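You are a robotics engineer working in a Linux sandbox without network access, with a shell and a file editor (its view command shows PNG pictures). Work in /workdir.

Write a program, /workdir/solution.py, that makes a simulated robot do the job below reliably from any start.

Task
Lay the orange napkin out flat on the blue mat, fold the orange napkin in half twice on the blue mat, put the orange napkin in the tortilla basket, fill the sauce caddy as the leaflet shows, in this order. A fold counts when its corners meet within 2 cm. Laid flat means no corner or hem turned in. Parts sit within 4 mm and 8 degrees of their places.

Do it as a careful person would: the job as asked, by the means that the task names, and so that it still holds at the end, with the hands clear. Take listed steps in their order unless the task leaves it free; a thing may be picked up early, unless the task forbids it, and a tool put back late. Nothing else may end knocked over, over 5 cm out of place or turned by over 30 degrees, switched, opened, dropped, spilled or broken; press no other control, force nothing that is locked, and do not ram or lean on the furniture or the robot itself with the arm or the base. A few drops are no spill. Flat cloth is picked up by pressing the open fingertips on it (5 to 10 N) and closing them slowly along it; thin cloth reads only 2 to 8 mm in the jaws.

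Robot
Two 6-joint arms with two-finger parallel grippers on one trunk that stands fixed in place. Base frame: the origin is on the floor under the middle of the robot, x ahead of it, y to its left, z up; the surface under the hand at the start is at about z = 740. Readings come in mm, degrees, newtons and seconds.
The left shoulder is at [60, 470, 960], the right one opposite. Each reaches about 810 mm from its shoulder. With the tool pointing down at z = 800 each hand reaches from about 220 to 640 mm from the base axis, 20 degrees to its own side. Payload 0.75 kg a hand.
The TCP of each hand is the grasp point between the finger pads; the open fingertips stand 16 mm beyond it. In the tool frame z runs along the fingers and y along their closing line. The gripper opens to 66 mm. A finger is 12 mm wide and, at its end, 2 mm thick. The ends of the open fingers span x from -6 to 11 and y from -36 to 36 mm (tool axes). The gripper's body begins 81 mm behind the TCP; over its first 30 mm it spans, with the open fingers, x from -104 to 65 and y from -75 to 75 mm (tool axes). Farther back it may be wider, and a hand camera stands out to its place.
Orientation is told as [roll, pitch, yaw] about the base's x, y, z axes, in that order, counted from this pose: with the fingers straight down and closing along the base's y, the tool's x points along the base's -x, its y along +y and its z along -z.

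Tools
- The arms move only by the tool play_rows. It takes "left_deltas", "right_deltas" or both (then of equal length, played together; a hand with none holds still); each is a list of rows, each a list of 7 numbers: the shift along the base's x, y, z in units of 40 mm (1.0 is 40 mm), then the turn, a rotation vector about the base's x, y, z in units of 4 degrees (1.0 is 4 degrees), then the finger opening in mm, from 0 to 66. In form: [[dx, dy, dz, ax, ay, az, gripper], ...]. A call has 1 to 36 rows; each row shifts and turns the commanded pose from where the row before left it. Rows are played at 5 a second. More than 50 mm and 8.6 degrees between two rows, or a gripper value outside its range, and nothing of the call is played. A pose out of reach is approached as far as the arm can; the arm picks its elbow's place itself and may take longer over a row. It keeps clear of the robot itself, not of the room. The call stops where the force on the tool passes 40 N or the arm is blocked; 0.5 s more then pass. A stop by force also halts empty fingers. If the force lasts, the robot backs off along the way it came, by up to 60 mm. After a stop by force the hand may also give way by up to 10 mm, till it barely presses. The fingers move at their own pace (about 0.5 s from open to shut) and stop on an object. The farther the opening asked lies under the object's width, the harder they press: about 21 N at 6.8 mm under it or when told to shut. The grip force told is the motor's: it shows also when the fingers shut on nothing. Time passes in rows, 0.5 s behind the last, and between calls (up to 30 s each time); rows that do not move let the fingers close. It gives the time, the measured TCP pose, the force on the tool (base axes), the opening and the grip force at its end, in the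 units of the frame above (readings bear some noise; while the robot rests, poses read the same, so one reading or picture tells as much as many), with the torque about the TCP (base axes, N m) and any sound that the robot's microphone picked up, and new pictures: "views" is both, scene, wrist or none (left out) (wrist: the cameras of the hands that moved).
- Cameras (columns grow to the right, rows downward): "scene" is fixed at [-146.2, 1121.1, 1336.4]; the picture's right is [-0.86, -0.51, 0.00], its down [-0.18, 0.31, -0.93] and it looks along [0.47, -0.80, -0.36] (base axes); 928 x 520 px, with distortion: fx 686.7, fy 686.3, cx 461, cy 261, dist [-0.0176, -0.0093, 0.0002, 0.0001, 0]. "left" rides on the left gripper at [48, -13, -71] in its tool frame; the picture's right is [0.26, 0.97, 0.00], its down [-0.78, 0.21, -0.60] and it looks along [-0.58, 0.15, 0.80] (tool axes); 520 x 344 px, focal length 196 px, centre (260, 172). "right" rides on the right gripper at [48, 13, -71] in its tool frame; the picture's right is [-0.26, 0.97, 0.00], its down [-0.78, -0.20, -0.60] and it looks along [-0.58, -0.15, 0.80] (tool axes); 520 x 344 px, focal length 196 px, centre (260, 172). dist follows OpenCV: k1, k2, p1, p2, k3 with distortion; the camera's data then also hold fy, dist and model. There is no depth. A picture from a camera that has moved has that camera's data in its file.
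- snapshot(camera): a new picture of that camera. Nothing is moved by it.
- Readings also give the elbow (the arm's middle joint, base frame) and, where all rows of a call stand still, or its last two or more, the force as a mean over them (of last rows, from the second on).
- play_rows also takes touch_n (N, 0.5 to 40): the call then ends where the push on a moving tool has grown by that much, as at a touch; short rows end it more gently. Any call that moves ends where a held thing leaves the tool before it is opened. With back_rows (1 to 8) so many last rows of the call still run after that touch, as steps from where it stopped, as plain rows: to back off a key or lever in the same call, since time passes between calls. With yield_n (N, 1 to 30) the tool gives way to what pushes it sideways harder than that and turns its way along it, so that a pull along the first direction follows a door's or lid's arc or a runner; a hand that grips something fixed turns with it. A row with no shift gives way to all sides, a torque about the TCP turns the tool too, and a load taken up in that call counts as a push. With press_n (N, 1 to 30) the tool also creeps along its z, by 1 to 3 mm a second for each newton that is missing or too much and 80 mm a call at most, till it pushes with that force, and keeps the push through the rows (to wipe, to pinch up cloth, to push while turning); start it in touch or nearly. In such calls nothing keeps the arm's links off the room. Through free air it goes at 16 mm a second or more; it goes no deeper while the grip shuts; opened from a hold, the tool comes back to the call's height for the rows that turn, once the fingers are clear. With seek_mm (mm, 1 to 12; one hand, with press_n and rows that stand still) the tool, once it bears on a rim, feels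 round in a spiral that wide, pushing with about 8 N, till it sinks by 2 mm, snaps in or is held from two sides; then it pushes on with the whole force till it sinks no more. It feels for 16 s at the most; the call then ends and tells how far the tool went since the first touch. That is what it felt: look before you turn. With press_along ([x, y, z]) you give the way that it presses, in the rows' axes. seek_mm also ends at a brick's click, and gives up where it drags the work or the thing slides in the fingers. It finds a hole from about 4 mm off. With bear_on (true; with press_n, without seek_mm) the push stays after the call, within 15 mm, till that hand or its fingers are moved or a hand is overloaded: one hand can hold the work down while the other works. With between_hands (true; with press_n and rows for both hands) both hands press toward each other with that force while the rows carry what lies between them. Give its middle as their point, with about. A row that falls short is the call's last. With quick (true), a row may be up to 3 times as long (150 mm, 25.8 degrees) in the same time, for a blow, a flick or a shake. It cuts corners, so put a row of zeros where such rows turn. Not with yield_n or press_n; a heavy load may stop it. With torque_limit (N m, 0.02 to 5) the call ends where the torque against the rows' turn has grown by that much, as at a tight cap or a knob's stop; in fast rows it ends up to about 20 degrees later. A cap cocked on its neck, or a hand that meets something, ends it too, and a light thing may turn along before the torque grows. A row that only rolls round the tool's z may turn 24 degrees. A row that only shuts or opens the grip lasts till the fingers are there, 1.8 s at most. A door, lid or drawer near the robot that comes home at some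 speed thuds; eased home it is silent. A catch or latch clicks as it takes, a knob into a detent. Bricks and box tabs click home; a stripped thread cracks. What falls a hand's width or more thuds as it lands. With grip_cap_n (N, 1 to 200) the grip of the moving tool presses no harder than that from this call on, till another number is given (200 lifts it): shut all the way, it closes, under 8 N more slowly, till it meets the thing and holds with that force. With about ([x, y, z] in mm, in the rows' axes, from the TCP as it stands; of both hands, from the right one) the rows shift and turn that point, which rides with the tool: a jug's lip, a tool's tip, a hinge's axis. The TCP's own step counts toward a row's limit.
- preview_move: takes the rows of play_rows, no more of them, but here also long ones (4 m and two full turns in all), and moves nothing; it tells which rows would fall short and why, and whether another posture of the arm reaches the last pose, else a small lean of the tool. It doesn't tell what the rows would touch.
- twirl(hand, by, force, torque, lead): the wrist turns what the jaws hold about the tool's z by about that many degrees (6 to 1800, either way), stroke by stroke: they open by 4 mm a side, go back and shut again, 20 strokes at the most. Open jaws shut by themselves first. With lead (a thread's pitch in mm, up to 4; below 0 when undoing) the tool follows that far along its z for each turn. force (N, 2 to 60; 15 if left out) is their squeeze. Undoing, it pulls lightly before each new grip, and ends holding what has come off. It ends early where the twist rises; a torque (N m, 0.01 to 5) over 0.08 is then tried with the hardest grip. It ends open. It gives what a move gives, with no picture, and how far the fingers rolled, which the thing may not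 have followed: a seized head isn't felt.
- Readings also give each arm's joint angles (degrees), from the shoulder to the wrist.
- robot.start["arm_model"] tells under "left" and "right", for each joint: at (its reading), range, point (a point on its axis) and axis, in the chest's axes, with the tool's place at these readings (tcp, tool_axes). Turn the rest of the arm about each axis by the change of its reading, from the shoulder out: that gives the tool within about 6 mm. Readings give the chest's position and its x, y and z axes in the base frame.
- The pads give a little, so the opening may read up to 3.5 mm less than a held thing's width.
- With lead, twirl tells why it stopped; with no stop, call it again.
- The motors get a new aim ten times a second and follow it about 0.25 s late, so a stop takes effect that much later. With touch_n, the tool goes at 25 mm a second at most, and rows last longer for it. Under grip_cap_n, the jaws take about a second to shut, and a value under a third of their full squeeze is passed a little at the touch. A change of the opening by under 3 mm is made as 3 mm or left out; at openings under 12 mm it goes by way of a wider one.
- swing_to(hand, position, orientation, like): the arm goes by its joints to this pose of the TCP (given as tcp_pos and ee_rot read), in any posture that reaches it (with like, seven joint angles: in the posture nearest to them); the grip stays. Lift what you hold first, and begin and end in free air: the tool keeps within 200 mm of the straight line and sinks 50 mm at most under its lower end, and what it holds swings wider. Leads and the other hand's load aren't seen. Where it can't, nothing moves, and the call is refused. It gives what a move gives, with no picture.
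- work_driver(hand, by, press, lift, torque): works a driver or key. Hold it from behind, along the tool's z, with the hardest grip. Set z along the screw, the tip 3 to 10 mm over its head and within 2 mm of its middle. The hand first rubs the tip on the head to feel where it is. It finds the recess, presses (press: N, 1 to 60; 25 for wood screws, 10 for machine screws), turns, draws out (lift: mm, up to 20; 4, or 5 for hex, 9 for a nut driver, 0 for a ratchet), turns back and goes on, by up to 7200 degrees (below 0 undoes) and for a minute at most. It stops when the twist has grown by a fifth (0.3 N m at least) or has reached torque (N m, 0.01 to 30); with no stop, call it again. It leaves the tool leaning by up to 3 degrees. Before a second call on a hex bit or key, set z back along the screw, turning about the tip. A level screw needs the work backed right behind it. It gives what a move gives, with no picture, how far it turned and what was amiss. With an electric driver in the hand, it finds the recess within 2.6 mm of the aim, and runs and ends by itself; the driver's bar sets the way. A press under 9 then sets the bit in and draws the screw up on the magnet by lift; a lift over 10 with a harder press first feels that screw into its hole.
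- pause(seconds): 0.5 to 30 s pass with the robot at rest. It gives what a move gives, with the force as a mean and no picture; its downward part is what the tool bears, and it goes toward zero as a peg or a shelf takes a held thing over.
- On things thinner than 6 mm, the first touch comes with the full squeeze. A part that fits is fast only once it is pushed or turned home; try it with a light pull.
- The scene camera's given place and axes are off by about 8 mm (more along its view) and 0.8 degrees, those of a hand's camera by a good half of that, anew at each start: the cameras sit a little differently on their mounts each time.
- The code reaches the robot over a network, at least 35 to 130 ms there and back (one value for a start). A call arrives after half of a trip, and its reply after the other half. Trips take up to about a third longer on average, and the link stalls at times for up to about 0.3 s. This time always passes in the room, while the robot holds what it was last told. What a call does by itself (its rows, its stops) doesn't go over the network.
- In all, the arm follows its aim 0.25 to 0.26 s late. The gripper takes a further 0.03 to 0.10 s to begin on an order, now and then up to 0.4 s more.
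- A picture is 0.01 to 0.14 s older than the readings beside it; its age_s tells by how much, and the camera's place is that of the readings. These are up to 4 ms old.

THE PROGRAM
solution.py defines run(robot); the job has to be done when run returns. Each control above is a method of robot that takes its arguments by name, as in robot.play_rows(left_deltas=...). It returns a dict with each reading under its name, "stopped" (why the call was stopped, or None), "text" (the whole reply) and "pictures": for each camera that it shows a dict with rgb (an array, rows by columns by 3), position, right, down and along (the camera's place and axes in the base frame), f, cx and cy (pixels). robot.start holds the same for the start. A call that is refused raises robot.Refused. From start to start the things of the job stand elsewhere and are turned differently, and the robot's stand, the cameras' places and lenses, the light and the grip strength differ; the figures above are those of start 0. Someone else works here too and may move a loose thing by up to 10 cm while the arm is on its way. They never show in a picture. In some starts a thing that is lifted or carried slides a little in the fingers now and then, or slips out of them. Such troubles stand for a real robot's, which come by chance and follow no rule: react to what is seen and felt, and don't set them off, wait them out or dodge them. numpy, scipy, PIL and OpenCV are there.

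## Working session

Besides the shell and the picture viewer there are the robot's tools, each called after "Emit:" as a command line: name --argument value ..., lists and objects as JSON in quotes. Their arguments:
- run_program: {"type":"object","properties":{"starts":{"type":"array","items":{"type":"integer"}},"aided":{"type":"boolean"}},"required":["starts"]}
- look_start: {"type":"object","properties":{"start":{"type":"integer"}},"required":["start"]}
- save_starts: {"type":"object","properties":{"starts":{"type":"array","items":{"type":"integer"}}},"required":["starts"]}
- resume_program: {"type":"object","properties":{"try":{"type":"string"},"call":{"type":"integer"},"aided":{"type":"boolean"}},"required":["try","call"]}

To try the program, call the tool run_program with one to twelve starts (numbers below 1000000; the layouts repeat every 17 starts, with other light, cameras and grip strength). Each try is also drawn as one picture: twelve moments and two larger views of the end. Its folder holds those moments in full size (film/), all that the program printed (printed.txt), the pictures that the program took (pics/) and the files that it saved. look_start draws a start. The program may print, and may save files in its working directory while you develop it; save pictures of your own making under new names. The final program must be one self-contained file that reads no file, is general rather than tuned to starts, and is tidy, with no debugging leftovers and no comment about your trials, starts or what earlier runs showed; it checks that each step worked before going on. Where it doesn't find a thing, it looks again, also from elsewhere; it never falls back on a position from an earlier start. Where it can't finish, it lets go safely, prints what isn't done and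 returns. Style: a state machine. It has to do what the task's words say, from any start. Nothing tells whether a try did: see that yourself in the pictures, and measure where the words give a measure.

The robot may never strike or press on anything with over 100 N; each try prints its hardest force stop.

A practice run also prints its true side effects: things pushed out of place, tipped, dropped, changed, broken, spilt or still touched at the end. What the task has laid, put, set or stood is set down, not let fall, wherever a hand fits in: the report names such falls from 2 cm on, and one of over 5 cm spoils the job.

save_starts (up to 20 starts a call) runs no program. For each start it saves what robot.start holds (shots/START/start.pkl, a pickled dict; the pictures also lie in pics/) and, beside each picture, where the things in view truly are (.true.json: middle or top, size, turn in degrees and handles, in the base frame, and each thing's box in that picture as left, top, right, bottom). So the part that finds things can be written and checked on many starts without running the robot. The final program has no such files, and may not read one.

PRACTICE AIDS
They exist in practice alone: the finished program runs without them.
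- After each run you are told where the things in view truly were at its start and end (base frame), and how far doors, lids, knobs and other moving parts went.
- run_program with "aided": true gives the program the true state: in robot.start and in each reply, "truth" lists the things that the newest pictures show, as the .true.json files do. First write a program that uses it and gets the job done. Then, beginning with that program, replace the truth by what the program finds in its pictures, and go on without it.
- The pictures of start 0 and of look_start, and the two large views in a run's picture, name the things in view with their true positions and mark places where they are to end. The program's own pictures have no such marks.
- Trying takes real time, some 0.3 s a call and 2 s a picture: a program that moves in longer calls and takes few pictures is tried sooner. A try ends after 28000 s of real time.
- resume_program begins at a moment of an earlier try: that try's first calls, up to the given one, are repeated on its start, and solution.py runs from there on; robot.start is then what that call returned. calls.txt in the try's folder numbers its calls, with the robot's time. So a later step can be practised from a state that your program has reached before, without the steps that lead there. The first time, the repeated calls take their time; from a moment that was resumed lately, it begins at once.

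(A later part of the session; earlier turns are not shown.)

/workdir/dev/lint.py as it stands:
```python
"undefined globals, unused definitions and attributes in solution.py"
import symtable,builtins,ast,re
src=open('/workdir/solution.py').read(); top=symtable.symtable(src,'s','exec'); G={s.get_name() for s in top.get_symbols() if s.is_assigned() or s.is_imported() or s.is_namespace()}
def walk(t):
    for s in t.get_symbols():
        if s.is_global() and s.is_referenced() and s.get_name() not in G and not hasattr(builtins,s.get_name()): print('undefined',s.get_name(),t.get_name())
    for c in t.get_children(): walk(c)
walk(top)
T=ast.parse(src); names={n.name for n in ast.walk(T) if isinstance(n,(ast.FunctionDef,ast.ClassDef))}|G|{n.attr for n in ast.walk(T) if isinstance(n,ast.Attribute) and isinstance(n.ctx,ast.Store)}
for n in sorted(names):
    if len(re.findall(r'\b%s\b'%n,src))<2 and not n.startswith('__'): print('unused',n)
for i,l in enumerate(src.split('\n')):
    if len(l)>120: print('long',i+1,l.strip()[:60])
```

Emit:
run_program --starts '[141,142,143,144,145,146,147,148,149,150,151,152]' --aided false

```text
start 141: the program ran to its end; ended at 877 s after 466 calls; force stops 0; side effects: none; picture: runs/067_start141/film.png
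truly, at the start (base frame, mm): orange napkin middle [660.0, 346.0, 754.0], its own corners [[591.0, 413.0, 753.0], [617.0, 298.0, 742.0], [687.0, 347.0, 767.0], [697.0, 459.0, 741.0]], 31% lying open; blue mat top [435.0, -25.0, 742.0], turned -90.0 degrees; tortilla basket top [377.0, 340.0, 745.0], turned -77.0 degrees; sauce caddy middle [558.0, -382.0, 770.0], turned -143.0 degrees; red sauce bottle middle [395.0, -304.0, 801.0], turned -168.0 degrees; green sauce bottle middle [258.0, -438.0, 801.0], turned -55.0 degrees; yellow sauce bottle middle [274.0, -525.0, 801.0], turned -81.0 degrees; salt shaker middle [265.0, -368.0, 774.0], turned -20.0 degrees; pepper shaker middle [398.0, -387.0, 774.0], turned 160.0 degrees; chili shaker middle [303.0, -277.0, 774.0], turned -26.0 degrees; tortilla basket middle [377.0, 340.0, 757.0], turned -77.0 degrees
truly, at the end (base frame, mm): orange napkin middle [381.0, 347.0, 750.0], its own corners [[344.0, 256.0, 754.0], [354.0, 258.0, 759.0], [346.0, 257.0, 754.0], [350.0, 275.0, 771.0]], 25% lying open; blue mat top [435.0, -25.0, 742.0], turned -90.0 degrees; tortilla basket top [377.0, 340.0, 745.0], turned -77.0 degrees; sauce caddy middle [558.0, -382.0, 770.0], turned -143.0 degrees; red sauce bottle middle [395.0, -304.0, 801.0], turned -168.0 degrees; green sauce bottle middle [258.0, -438.0, 801.0], turned -55.0 degrees; yellow sauce bottle middle [274.0, -525.0, 801.0], turned -81.0 degrees; salt shaker middle [265.0, -368.0, 774.0], turned -20.0 degrees; pepper shaker middle [398.0, -387.0, 774.0], turned 160.0 degrees; chili shaker middle [303.0, -277.0, 774.0], turned -26.0 degrees; tortilla basket middle [377.0, 340.0, 757.0], turned -77.0 degrees
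Stopped: the practice time is over. Not done: fill the sauce caddy.
Not in the caddy: red bottle, green bottle, yellow bottle, salt shaker, pepper shaker, chili shaker.

start 142: the program ran to its end; ended at 820 s after 479 calls; force stops 0; side effects: none; picture: runs/067_start142/film.png
truly, at the start (base frame, mm): orange napkin middle [645.0, 225.0, 755.0], its own corners [[578.0, 315.0, 753.0], [599.0, 180.0, 742.0], [637.0, 208.0, 782.0], [689.0, 306.0, 741.0]], 29% lying open; blue mat top [485.0, -75.0, 742.0], turned -90.0 degrees; tortilla basket top [398.0, 312.0, 745.0], turned -95.0 degrees; sauce caddy middle [629.0, -454.0, 770.0], turned 124.0 degrees; red sauce bottle middle [420.0, -589.0, 801.0], turned -160.0 degrees; green sauce bottle middle [484.0, -305.0, 801.0], turned -82.0 degrees; yellow sauce bottle middle [411.0, -353.0, 801.0], turned 119.0 degrees; salt shaker middle [334.0, -353.0, 774.0], turned 61.0 degrees; pepper shaker middle [440.0, -418.0, 774.0], turned -76.0 degrees; chili shaker middle [363.0, -436.0, 774.0], turned -93.0 degrees; tortilla basket middle [398.0, 312.0, 757.0], turned -95.0 degrees
truly, at the end (base frame, mm): orange napkin middle [421.0, -52.0, 747.0], its own corners [[320.0, -71.0, 757.0], [326.0, -72.0, 763.0], [332.0, -69.0, 744.0], [329.0, -72.0, 743.0]], 26% lying open; blue mat top [485.0, -75.0, 742.0], turned -90.0 degrees; tortilla basket top [398.0, 312.0, 745.0], turned -95.0 degrees; sauce caddy middle [629.0, -454.0, 770.0], turned 124.0 degrees; red sauce bottle middle [420.0, -589.0, 801.0], turned -160.0 degrees; green sauce bottle middle [484.0, -305.0, 801.0], turned -82.0 degrees; yellow sauce bottle middle [411.0, -353.0, 801.0], turned 119.0 degrees; salt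 shaker middle [334.0, -353.0, 774.0], turned 61.0 degrees; pepper shaker middle [440.0, -418.0, 774.0], turned -76.0 degrees; chili shaker middle [363.0, -436.0, 774.0], turned -93.0 degrees; tortilla basket middle [398.0, 312.0, 757.0], turned -95.0 degrees
Stopped: the practice time is over. Not done: put the napkin in the basket; fill the sauce caddy.

start 143: the program ran to its end; ended at 916 s after 534 calls; force stops 0; side effects: none; picture: runs/067_start143/film.png
truly, at the start (base frame, mm): orange napkin middle [664.0, 321.0, 757.0], its own corners [[572.0, 371.0, 752.0], [631.0, 256.0, 742.0], [662.0, 281.0, 772.0], [686.0, 397.0, 741.0]], 29% lying open; blue mat top [485.0, -75.0, 742.0], turned -90.0 degrees; tortilla basket top [396.0, 308.0, 745.0], turned -89.0 degrees; sauce caddy middle [626.0, -377.0, 771.0], turned 51.0 degrees; red sauce bottle middle [320.0, -448.0, 801.0], turned -134.0 degrees; green sauce bottle middle [533.0, -607.0, 801.0], turned 72.0 degrees; yellow sauce bottle middle [419.0, -385.0, 801.0], turned -6.0 degrees; salt shaker middle [372.0, -513.0, 774.0], turned -80.0 degrees; pepper shaker middle [424.0, -324.0, 774.0], turned -47.0 degrees; chili shaker middle [330.0, -320.0, 774.0], turned -116.0 degrees; tortilla basket middle [396.0, 308.0, 757.0], turned -89.0 degrees
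truly, at the end (base frame, mm): orange napkin middle [384.0, -34.0, 745.0], its own corners [[320.0, 107.0, 750.0], [310.0, -163.0, 750.0], [302.0, -163.0, 743.0], [319.0, 100.0, 751.0]], 48% lying open; blue mat top [485.0, -75.0, 742.0], turned -90.0 degrees; tortilla basket top [396.0, 308.0, 745.0], turned -89.0 degrees; sauce caddy middle [626.0, -377.0, 771.0], turned 51.0 degrees; red sauce bottle middle [320.0, -448.0, 801.0], turned -134.0 degrees; green sauce bottle middle [533.0, -607.0, 801.0], turned 72.0 degrees; yellow sauce bottle middle [419.0, -385.0, 801.0], turned -6.0 degrees; salt shaker middle [372.0, -513.0, 774.0], turned -80.0 degrees; pepper shaker middle [424.0, -324.0, 774.0], turned -47.0 degrees; chili shaker middle [330.0, -320.0, 774.0], turned -116.0 degrees; tortilla basket middle [396.0, 308.0, 757.0], turned -89.0 degrees
Stopped: the practice time is over. Not done: fold the napkin in half twice; put the napkin in the basket; fill the sauce caddy.

start 144: the program ran to its end; ended at 689 s after 401 calls; force stops 0; side effects: none; picture: runs/067_start144/film.png
truly, at the start (base frame, mm): orange napkin middle [626.0, 364.0, 756.0], its own corners [[557.0, 454.0, 742.0], [585.0, 319.0, 742.0], [622.0, 336.0, 773.0], [665.0, 454.0, 741.0]], 30% lying open; blue mat top [435.0, -25.0, 742.0], turned -90.0 degrees; tortilla basket top [368.0, 312.0, 745.0], turned -91.0 degrees; sauce caddy middle [560.0, -482.0, 770.0], turned -28.0 degrees; red sauce bottle middle [383.0, -451.0, 801.0], turned -119.0 degrees; green sauce bottle middle [457.0, -310.0, 801.0], turned 29.0 degrees; yellow sauce bottle middle [313.0, -526.0, 801.0], turned 104.0 degrees; salt shaker middle [339.0, -305.0, 774.0],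 turned -1.0 degrees; pepper shaker middle [377.0, -372.0, 774.0], turned -42.0 degrees; chili shaker middle [278.0, -416.0, 774.0], turned 71.0 degrees; tortilla basket middle [368.0, 312.0, 757.0], turned -91.0 degrees
truly, at the end (base frame, mm): orange napkin middle [371.0, 308.0, 749.0], its own corners [[312.0, 236.0, 754.0], [316.0, 229.0, 748.0], [317.0, 225.0, 749.0], [313.0, 227.0, 760.0]], 26% lying open; blue mat top [435.0, -25.0, 742.0], turned -90.0 degrees; tortilla basket top [368.0, 312.0, 745.0], turned -91.0 degrees; sauce caddy middle [560.0, -482.0, 770.0], turned -28.0 degrees; red sauce bottle middle [514.0, -429.0, 807.0], turned -28.0 degrees; green sauce bottle middle [574.0, -461.0, 807.0], turned 128.0 degrees; yellow sauce bottle middle [631.0, -487.0, 807.0], turned -110.0 degrees; salt shaker middle [487.0, -482.0, 780.0], turned 15.0 degrees; pepper shaker middle [546.0, -513.0, 780.0], turned -56.0 degrees; chili shaker middle [603.0, -544.0, 780.0], turned 146.0 degrees; tortilla basket middle [368.0, 312.0, 757.0], turned -91.0 degrees
Done: the napkin lies folded in the basket and the caddy is filled.

start 145: the program ran to its end; ended at 866 s after 487 calls; force stops 0; side effects: none; picture: runs/067_start145/film.png
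truly, at the start (base frame, mm): orange napkin middle [587.0, 296.0, 753.0], its own corners [[525.0, 366.0, 755.0], [542.0, 254.0, 742.0], [633.0, 287.0, 770.0], [664.0, 394.0, 741.0]], 32% lying open; blue mat top [435.0, -25.0, 742.0], turned -90.0 degrees; tortilla basket top [365.0, 345.0, 745.0], turned -99.0 degrees; sauce caddy middle [468.0, -459.0, 770.0], turned -111.0 degrees; red sauce bottle middle [327.0, -444.0, 801.0], turned -94.0 degrees; green sauce bottle middle [504.0, -286.0, 801.0], turned -124.0 degrees; yellow sauce bottle middle [268.0, -276.0, 801.0], turned -46.0 degrees; salt shaker middle [249.0, -380.0, 774.0], turned -177.0 degrees; pepper shaker middle [261.0, -466.0, 774.0], turned 154.0 degrees; chili shaker middle [319.0, -373.0, 774.0], turned -65.0 degrees; tortilla basket middle [365.0, 345.0, 757.0], turned -99.0 degrees; sauce caddy leaflet middle [752.0, -238.0, 873.0], turned -105.0 degrees
truly, at the end (base frame, mm): orange napkin middle [474.0, -2.0, 746.0], its own corners [[632.0, -110.0, 753.0], [359.0, -160.0, 752.0], [328.0, 127.0, 743.0], [588.0, 144.0, 743.0]], 86% lying open; blue mat top [435.0, -25.0, 742.0], turned -90.0 degrees; tortilla basket top [365.0, 345.0, 745.0], turned -99.0 degrees; sauce caddy middle [468.0, -459.0, 770.0], turned -111.0 degrees; red sauce bottle middle [327.0, -444.0, 801.0], turned -94.0 degrees; green sauce bottle middle [504.0, -286.0, 801.0], turned -124.0 degrees; yellow sauce bottle middle [268.0, -276.0, 801.0], turned -46.0 degrees; salt shaker middle [249.0, -380.0, 774.0], turned -177.0 degrees; pepper shaker middle [261.0, -466.0, 774.0], turned 154.0 degrees; chili shaker middle [319.0, -373.0, 774.0], turned -65.0 degrees; tortilla basket middle [365.0, 345.0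, 757.0], turned -99.0 degrees
Stopped: the practice time is over. Not done: lay the napkin out flat; fold the napkin in half twice; put the napkin in the basket; fill the sauce caddy.

start 146: the program ran to its end; ended at 797 s after 432 calls; force stops 0; side effects: none; picture: runs/067_start146/film.png
truly, at the start (base frame, mm): orange napkin middle [626.0, 282.0, 756.0], its own corners [[609.0, 392.0, 742.0], [561.0, 264.0, 742.0], [653.0, 257.0, 768.0], [707.0, 330.0, 741.0]], 31% lying open; blue mat top [435.0, -25.0, 742.0], turned -90.0 degrees; tortilla basket top [374.0, 339.0, 745.0], turned -101.0 degrees; sauce caddy middle [555.0, -408.0, 770.0], turned 6.0 degrees; red sauce bottle middle [336.0, -434.0, 801.0], turned -9.0 degrees; green sauce bottle middle [418.0, -577.0, 801.0], turned -168.0 degrees; yellow sauce bottle middle [394.0, -421.0, 801.0], turned 99.0 degrees; salt shaker middle [277.0, -450.0, 774.0], turned 87.0 degrees; pepper shaker middle [315.0, -328.0, 774.0], turned -46.0 degrees; chili shaker middle [484.0, -298.0, 774.0], turned 98.0 degrees; tortilla basket middle [374.0, 339.0, 757.0], turned -101.0 degrees; sauce caddy leaflet middle [794.0, -191.0, 873.0], turned -88.0 degrees
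truly, at the end (base frame, mm): orange napkin middle [337.0, 9.0, 757.0], its own corners [[303.0, 63.0, 759.0], [290.0, -3.0, 772.0], [416.0, -79.0, 751.0], [315.0, 39.0, 742.0]], 26% lying open; blue mat top [435.0, -25.0, 742.0], turned -90.0 degrees; tortilla basket top [374.0, 339.0, 745.0], turned -101.0 degrees; sauce caddy middle [555.0, -408.0, 770.0], turned 6.0 degrees; red sauce bottle middle [336.0, -434.0, 801.0], turned -9.0 degrees; green sauce bottle middle [418.0, -577.0, 801.0], turned -168.0 degrees; yellow sauce bottle middle [394.0, -421.0, 801.0], turned 99.0 degrees; salt shaker middle [277.0, -450.0, 774.0], turned 87.0 degrees; pepper shaker middle [315.0, -328.0, 774.0], turned -46.0 degrees; chili shaker middle [484.0, -298.0, 774.0], turned 98.0 degrees; tortilla basket middle [374.0, 339.0, 757.0], turned -101.0 degrees
Stopped: the practice time is over. Not done: lay the napkin out flat; fold the napkin in half twice; put the napkin in the basket; fill the sauce caddy.

start 147: the program ran to its end; ended at 987 s after 588 calls; force stops 0; side effects: none; picture: runs/067_start147/film.png
truly, at the start (base frame, mm): orange napkin middle [651.0, 311.0, 755.0], its own corners [[594.0, 389.0, 755.0], [611.0, 269.0, 741.0], [699.0, 312.0, 763.0], [711.0, 398.0, 741.0]], 27% lying open; blue mat top [435.0, -25.0, 742.0], turned -90.0 degrees; tortilla basket top [374.0, 365.0, 745.0], turned -81.0 degrees; sauce caddy middle [595.0, -357.0, 770.0], turned -95.0 degrees; red sauce bottle middle [401.0, -395.0, 801.0], turned -176.0 degrees; green sauce bottle middle [366.0, -308.0, 801.0], turned -139.0 degrees; yellow sauce bottle middle [256.0, -374.0, 801.0], turned -155.0 degrees; salt shaker middle [277.0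, -299.0, 774.0], turned 17.0 degrees; pepper shaker middle [335.0, -379.0, 774.0], turned -110.0 degrees; chili shaker middle [433.0, -541.0, 774.0], turned -46.0 degrees; tortilla basket middle [374.0, 365.0, 757.0], turned -81.0 degrees
truly, at the end (base frame, mm): orange napkin middle [381.0, -35.0, 746.0], its own corners [[314.0, -170.0, 744.0], [320.0, -171.0, 742.0], [310.0, 101.0, 743.0], [309.0, 94.0, 745.0]], 47% lying open; blue mat top [435.0, -25.0, 742.0], turned -90.0 degrees; tortilla basket top [374.0, 365.0, 745.0], turned -81.0 degrees; sauce caddy middle [595.0, -357.0, 770.0], turned -95.0 degrees; red sauce bottle middle [401.0, -395.0, 801.0], turned -176.0 degrees; green sauce bottle middle [366.0, -308.0, 801.0], turned -139.0 degrees; yellow sauce bottle middle [256.0, -374.0, 801.0], turned -155.0 degrees; salt shaker middle [277.0, -299.0, 774.0], turned 17.0 degrees; pepper shaker middle [335.0, -379.0, 774.0], turned -110.0 degrees; chili shaker middle [433.0, -541.0, 774.0], turned -46.0 degrees; tortilla basket middle [374.0, 365.0, 757.0], turned -81.0 degrees
Stopped: the practice time is over. Not done: fold the napkin in half twice; put the napkin in the basket; fill the sauce caddy.

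start 148: the program ran to its end; ended at 725 s after 464 calls; force stops 0; side effects: none; picture: runs/067_start148/film.png
truly, at the start (base frame, mm): orange napkin middle [648.0, 243.0, 757.0], its own corners [[565.0, 309.0, 742.0], [608.0, 185.0, 742.0], [637.0, 211.0, 775.0], [667.0, 330.0, 741.0]], 29% lying open; blue mat top [435.0, -75.0, 742.0], turned -90.0 degrees; tortilla basket top [369.0, 320.0, 745.0], turned -89.0 degrees; sauce caddy middle [554.0, -383.0, 770.0], turned -92.0 degrees; red sauce bottle middle [349.0, -354.0, 801.0], turned -96.0 degrees; green sauce bottle middle [413.0, -381.0, 801.0], turned -107.0 degrees; yellow sauce bottle middle [279.0, -361.0, 801.0], turned 68.0 degrees; salt shaker middle [412.0, -527.0, 774.0], turned 87.0 degrees; pepper shaker middle [313.0, -468.0, 774.0], turned -8.0 degrees; chili shaker middle [286.0, -298.0, 774.0], turned -164.0 degrees; tortilla basket middle [369.0, 320.0, 757.0], turned -89.0 degrees
truly, at the end (base frame, mm): orange napkin middle [376.0, 314.0, 749.0], its own corners [[334.0, 227.0, 755.0], [326.0, 234.0, 758.0], [322.0, 230.0, 746.0], [326.0, 247.0, 764.0]], 26% lying open; blue mat top [435.0, -75.0, 742.0], turned -90.0 degrees; tortilla basket top [369.0, 320.0, 745.0], turned -89.0 degrees; sauce caddy middle [554.0, -383.0, 770.0], turned -92.0 degrees; red sauce bottle middle [582.0, -319.0, 807.0], turned -55.0 degrees; green sauce bottle middle [582.0, -385.0, 807.0], turned -48.0 degrees; yellow sauce bottle middle [580.0, -449.0, 807.0], turned -5.0 degrees; salt shaker middle [522.0, -316.0, 780.0], turned 114.0 degrees; pepper shaker middle [519.0, -381.0, 780.0], turned 88.0 degrees; chili shaker middle [516.0, -449.0, 780.0], turned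 -135.0 degrees; tortilla basket middle [369.0, 320.0, 757.0], turned -89.0 degrees
Done: the napkin lies folded in the basket and the caddy is filled.

start 149: the program ran to its end; ended at 916 s after 485 calls; force stops 0; side effects: none; picture: runs/067_start149/film.png
truly, at the start (base frame, mm): orange napkin middle [631.0, 324.0, 757.0], its own corners [[590.0, 429.0, 741.0], [584.0, 293.0, 741.0], [693.0, 325.0, 758.0], [682.0, 424.0, 741.0]], 31% lying open; blue mat top [435.0, -25.0, 742.0], turned -90.0 degrees; tortilla basket top [373.0, 314.0, 745.0], turned -86.0 degrees; sauce caddy middle [564.0, -359.0, 770.0], turned -5.0 degrees; red sauce bottle middle [361.0, -541.0, 801.0], turned -160.0 degrees; green sauce bottle middle [345.0, -349.0, 801.0], turned 97.0 degrees; yellow sauce bottle middle [272.0, -303.0, 801.0], turned 92.0 degrees; salt shaker middle [433.0, -493.0, 774.0], turned 40.0 degrees; pepper shaker middle [279.0, -420.0, 774.0], turned 88.0 degrees; chili shaker middle [411.0, -324.0, 774.0], turned 88.0 degrees; tortilla basket middle [373.0, 314.0, 757.0], turned -86.0 degrees; sauce caddy leaflet middle [780.0, -271.0, 873.0], turned -90.0 degrees
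truly, at the end (base frame, mm): orange napkin middle [467.0, 21.0, 755.0], its own corners [[538.0, 148.0, 747.0], [551.0, -114.0, 743.0], [364.0, -21.0, 751.0], [542.0, 86.0, 742.0]], 41% lying open; blue mat top [435.0, -25.0, 742.0], turned -90.0 degrees; tortilla basket top [373.0, 314.0, 745.0], turned -86.0 degrees; sauce caddy middle [564.0, -359.0, 770.0], turned -5.0 degrees; red sauce bottle middle [361.0, -541.0, 801.0], turned -160.0 degrees; green sauce bottle middle [345.0, -349.0, 801.0], turned 97.0 degrees; yellow sauce bottle middle [272.0, -303.0, 801.0], turned 92.0 degrees; salt shaker middle [433.0, -493.0, 774.0], turned 40.0 degrees; pepper shaker middle [279.0, -420.0, 774.0], turned 88.0 degrees; chili shaker middle [411.0, -324.0, 774.0], turned 88.0 degrees; tortilla basket middle [373.0, 314.0, 757.0], turned -86.0 degrees
Stopped: the practice time is over. Not done: lay the napkin out flat; fold the napkin in half twice; put the napkin in the basket; fill the sauce caddy.

start 150: the program ran to its end; ended at 829 s after 451 calls; force stops 0; side effects: none; picture: runs/067_start150/film.png
truly, at the start (base frame, mm): orange napkin middle [622.0, 322.0, 756.0], its own corners [[569.0, 413.0, 745.0], [580.0, 281.0, 742.0], [669.0, 308.0, 773.0], [667.0, 412.0, 741.0]], 31% lying open; blue mat top [435.0, -25.0, 742.0], turned -90.0 degrees; tortilla basket top [397.0, 309.0, 745.0], turned -87.0 degrees; sauce caddy middle [605.0, -408.0, 770.0], turned -80.0 degrees; red sauce bottle middle [401.0, -324.0, 801.0], turned 94.0 degrees; green sauce bottle middle [449.0, -409.0, 801.0], turned -45.0 degrees; yellow sauce bottle middle [478.0, -518.0, 801.0], turned 147.0 degrees; salt shaker middle [392.0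, -569.0, 774.0], turned 9.0 degrees; pepper shaker middle [386.0, -476.0, 774.0], turned -60.0 degrees; chili shaker middle [346.0, -308.0, 774.0], turned -84.0 degrees; tortilla basket middle [397.0, 309.0, 757.0], turned -87.0 degrees; sauce caddy leaflet middle [802.0, -230.0, 873.0], turned -90.0 degrees
truly, at the end (base frame, mm): orange napkin middle [396.0, 302.0, 750.0], its own corners [[349.0, 212.0, 751.0], [344.0, 233.0, 761.0], [347.0, 223.0, 747.0], [349.0, 215.0, 750.0]], 25% lying open; blue mat top [435.0, -25.0, 742.0], turned -90.0 degrees; tortilla basket top [397.0, 309.0, 745.0], turned -87.0 degrees; sauce caddy middle [605.0, -408.0, 770.0], turned -80.0 degrees; red sauce bottle middle [401.0, -324.0, 801.0], turned 94.0 degrees; green sauce bottle middle [449.0, -409.0, 801.0], turned -45.0 degrees; yellow sauce bottle middle [478.0, -518.0, 801.0], turned 147.0 degrees; salt shaker middle [392.0, -569.0, 774.0], turned 9.0 degrees; pepper shaker middle [386.0, -476.0, 774.0], turned -60.0 degrees; chili shaker middle [346.0, -308.0, 774.0], turned -84.0 degrees; tortilla basket middle [397.0, 309.0, 757.0], turned -87.0 degrees
Stopped: the practice time is over. Not done: put the napkin in the basket; fill the sauce caddy.

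start 151: the program ran to its end; ended at 891 s after 485 calls; force stops 0; side effects: none; picture: runs/067_start151/film.png
truly, at the start (base frame, mm): orange napkin middle [643.0, 284.0, 755.0], its own corners [[594.0, 369.0, 754.0], [592.0, 254.0, 742.0], [688.0, 274.0, 764.0], [708.0, 354.0, 741.0]], 29% lying open; blue mat top [435.0, -25.0, 742.0], turned -90.0 degrees; tortilla basket top [338.0, 355.0, 745.0], turned -91.0 degrees; sauce caddy middle [597.0, -484.0, 770.0], turned 72.0 degrees; red sauce bottle middle [370.0, -333.0, 801.0], turned 55.0 degrees; green sauce bottle middle [542.0, -324.0, 801.0], turned -66.0 degrees; yellow sauce bottle middle [385.0, -418.0, 801.0], turned 54.0 degrees; salt shaker middle [459.0, -296.0, 774.0], turned 16.0 degrees; pepper shaker middle [313.0, -534.0, 774.0], turned -6.0 degrees; chili shaker middle [273.0, -296.0, 774.0], turned 11.0 degrees; tortilla basket middle [338.0, 355.0, 757.0], turned -91.0 degrees
truly, at the end (base frame, mm): orange napkin middle [424.0, -18.0, 744.0], its own corners [[286.0, 130.0, 755.0], [298.0, -162.0, 754.0], [569.0, -165.0, 753.0], [567.0, 121.0, 744.0]], 96% lying open; blue mat top [435.0, -25.0, 742.0], turned -90.0 degrees; tortilla basket top [338.0, 355.0, 745.0], turned -91.0 degrees; sauce caddy middle [597.0, -484.0, 770.0], turned 72.0 degrees; red sauce bottle middle [370.0, -333.0, 801.0], turned 55.0 degrees; green sauce bottle middle [542.0, -324.0, 801.0], turned -66.0 degrees; yellow sauce bottle middle [385.0, -418.0, 801.0], turned 54.0 degrees; salt shaker middle [459.0, -296.0, 774.0], turned 16.0 degrees; pepper shaker middle [313.0, -534.0, 774.0], turned -6.0 degrees; chili shaker middle [273.0, -296.0, 774.0], turned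 11.0 degrees; tortilla basket middle [338.0, 355.0, 757.0], turned -91.0 degrees
Stopped: the practice time is over. Not done: fold the napkin in half twice; put the napkin in the basket; fill the sauce caddy.

start 152: the program ran to its end; ended at 1140 s after 643 calls; force stops 0; side effects: none; picture: runs/067_start152/film.png
truly, at the start (base frame, mm): orange napkin middle [619.0, 338.0, 756.0], its own corners [[592.0, 433.0, 741.0], [580.0, 301.0, 741.0], [664.0, 345.0, 763.0], [656.0, 404.0, 741.0]], 25% lying open; blue mat top [435.0, -25.0, 742.0], turned -90.0 degrees; tortilla basket top [372.0, 365.0, 745.0], turned -82.0 degrees; sauce caddy middle [593.0, -385.0, 770.0], turned -102.0 degrees; red sauce bottle middle [462.0, -302.0, 801.0], turned 83.0 degrees; green sauce bottle middle [453.0, -372.0, 801.0], turned 111.0 degrees; yellow sauce bottle middle [379.0, -442.0, 801.0], turned 165.0 degrees; salt shaker middle [319.0, -360.0, 774.0], turned -98.0 degrees; pepper shaker middle [262.0, -271.0, 774.0], turned -14.0 degrees; chili shaker middle [264.0, -520.0, 774.0], turned -13.0 degrees; tortilla basket middle [372.0, 365.0, 757.0], turned -82.0 degrees
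truly, at the end (base frame, mm): orange napkin middle [373.0, 350.0, 748.0], its own corners [[307.0, 280.0, 756.0], [324.0, 267.0, 749.0], [324.0, 265.0, 750.0], [321.0, 270.0, 759.0]], 27% lying open; blue mat top [435.0, -25.0, 742.0], turned -90.0 degrees; tortilla basket top [372.0, 365.0, 745.0], turned -82.0 degrees; sauce caddy middle [593.0, -385.0, 770.0], turned -102.0 degrees; red sauce bottle middle [633.0, -325.0, 807.0], turned 131.0 degrees; green sauce bottle middle [620.0, -390.0, 807.0], turned 154.0 degrees; yellow sauce bottle middle [605.0, -454.0, 807.0], turned -134.0 degrees; salt shaker middle [327.0, -404.0, 774.0], turned -45.0 degrees; pepper shaker middle [262.0, -271.0, 774.0], turned -14.0 degrees; chili shaker middle [264.0, -520.0, 774.0], turned -13.0 degrees; tortilla basket middle [372.0, 365.0, 757.0], turned -82.0 degrees
Stopped: the practice time is over. Not done: fill the sauce caddy.
Not in the caddy: salt shaker, pepper shaker, chili shaker.
```

```bash
cd /workdir && cp tmp/final_b.py solution.py && python3 -m py_compile solution.py && echo compiled && python3 dev/lint.py; grep -n "Timed\|^import\|^from\|^def run\|open(" solution.py; tail -8 solution.py; python3 -c "import solution; print(solution.run)"
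```

```text
compiled
6:import functools
7:import itertools
8:import re
10:import cv2
11:import numpy as np
12:from scipy.ndimage import (gaussian_filter, gaussian_filter1d, map_coordinates, maximum_filter,
14:from scipy.optimize import least_squares
2656:def run(robot):
        self.done = 4
        self.hands.withdraw()
        print("Done: the napkin lies folded in the basket and the caddy is filled.")
        return None


def run(robot):
    Job(robot).run()
<function run at 0x7f5487df1c60>
```

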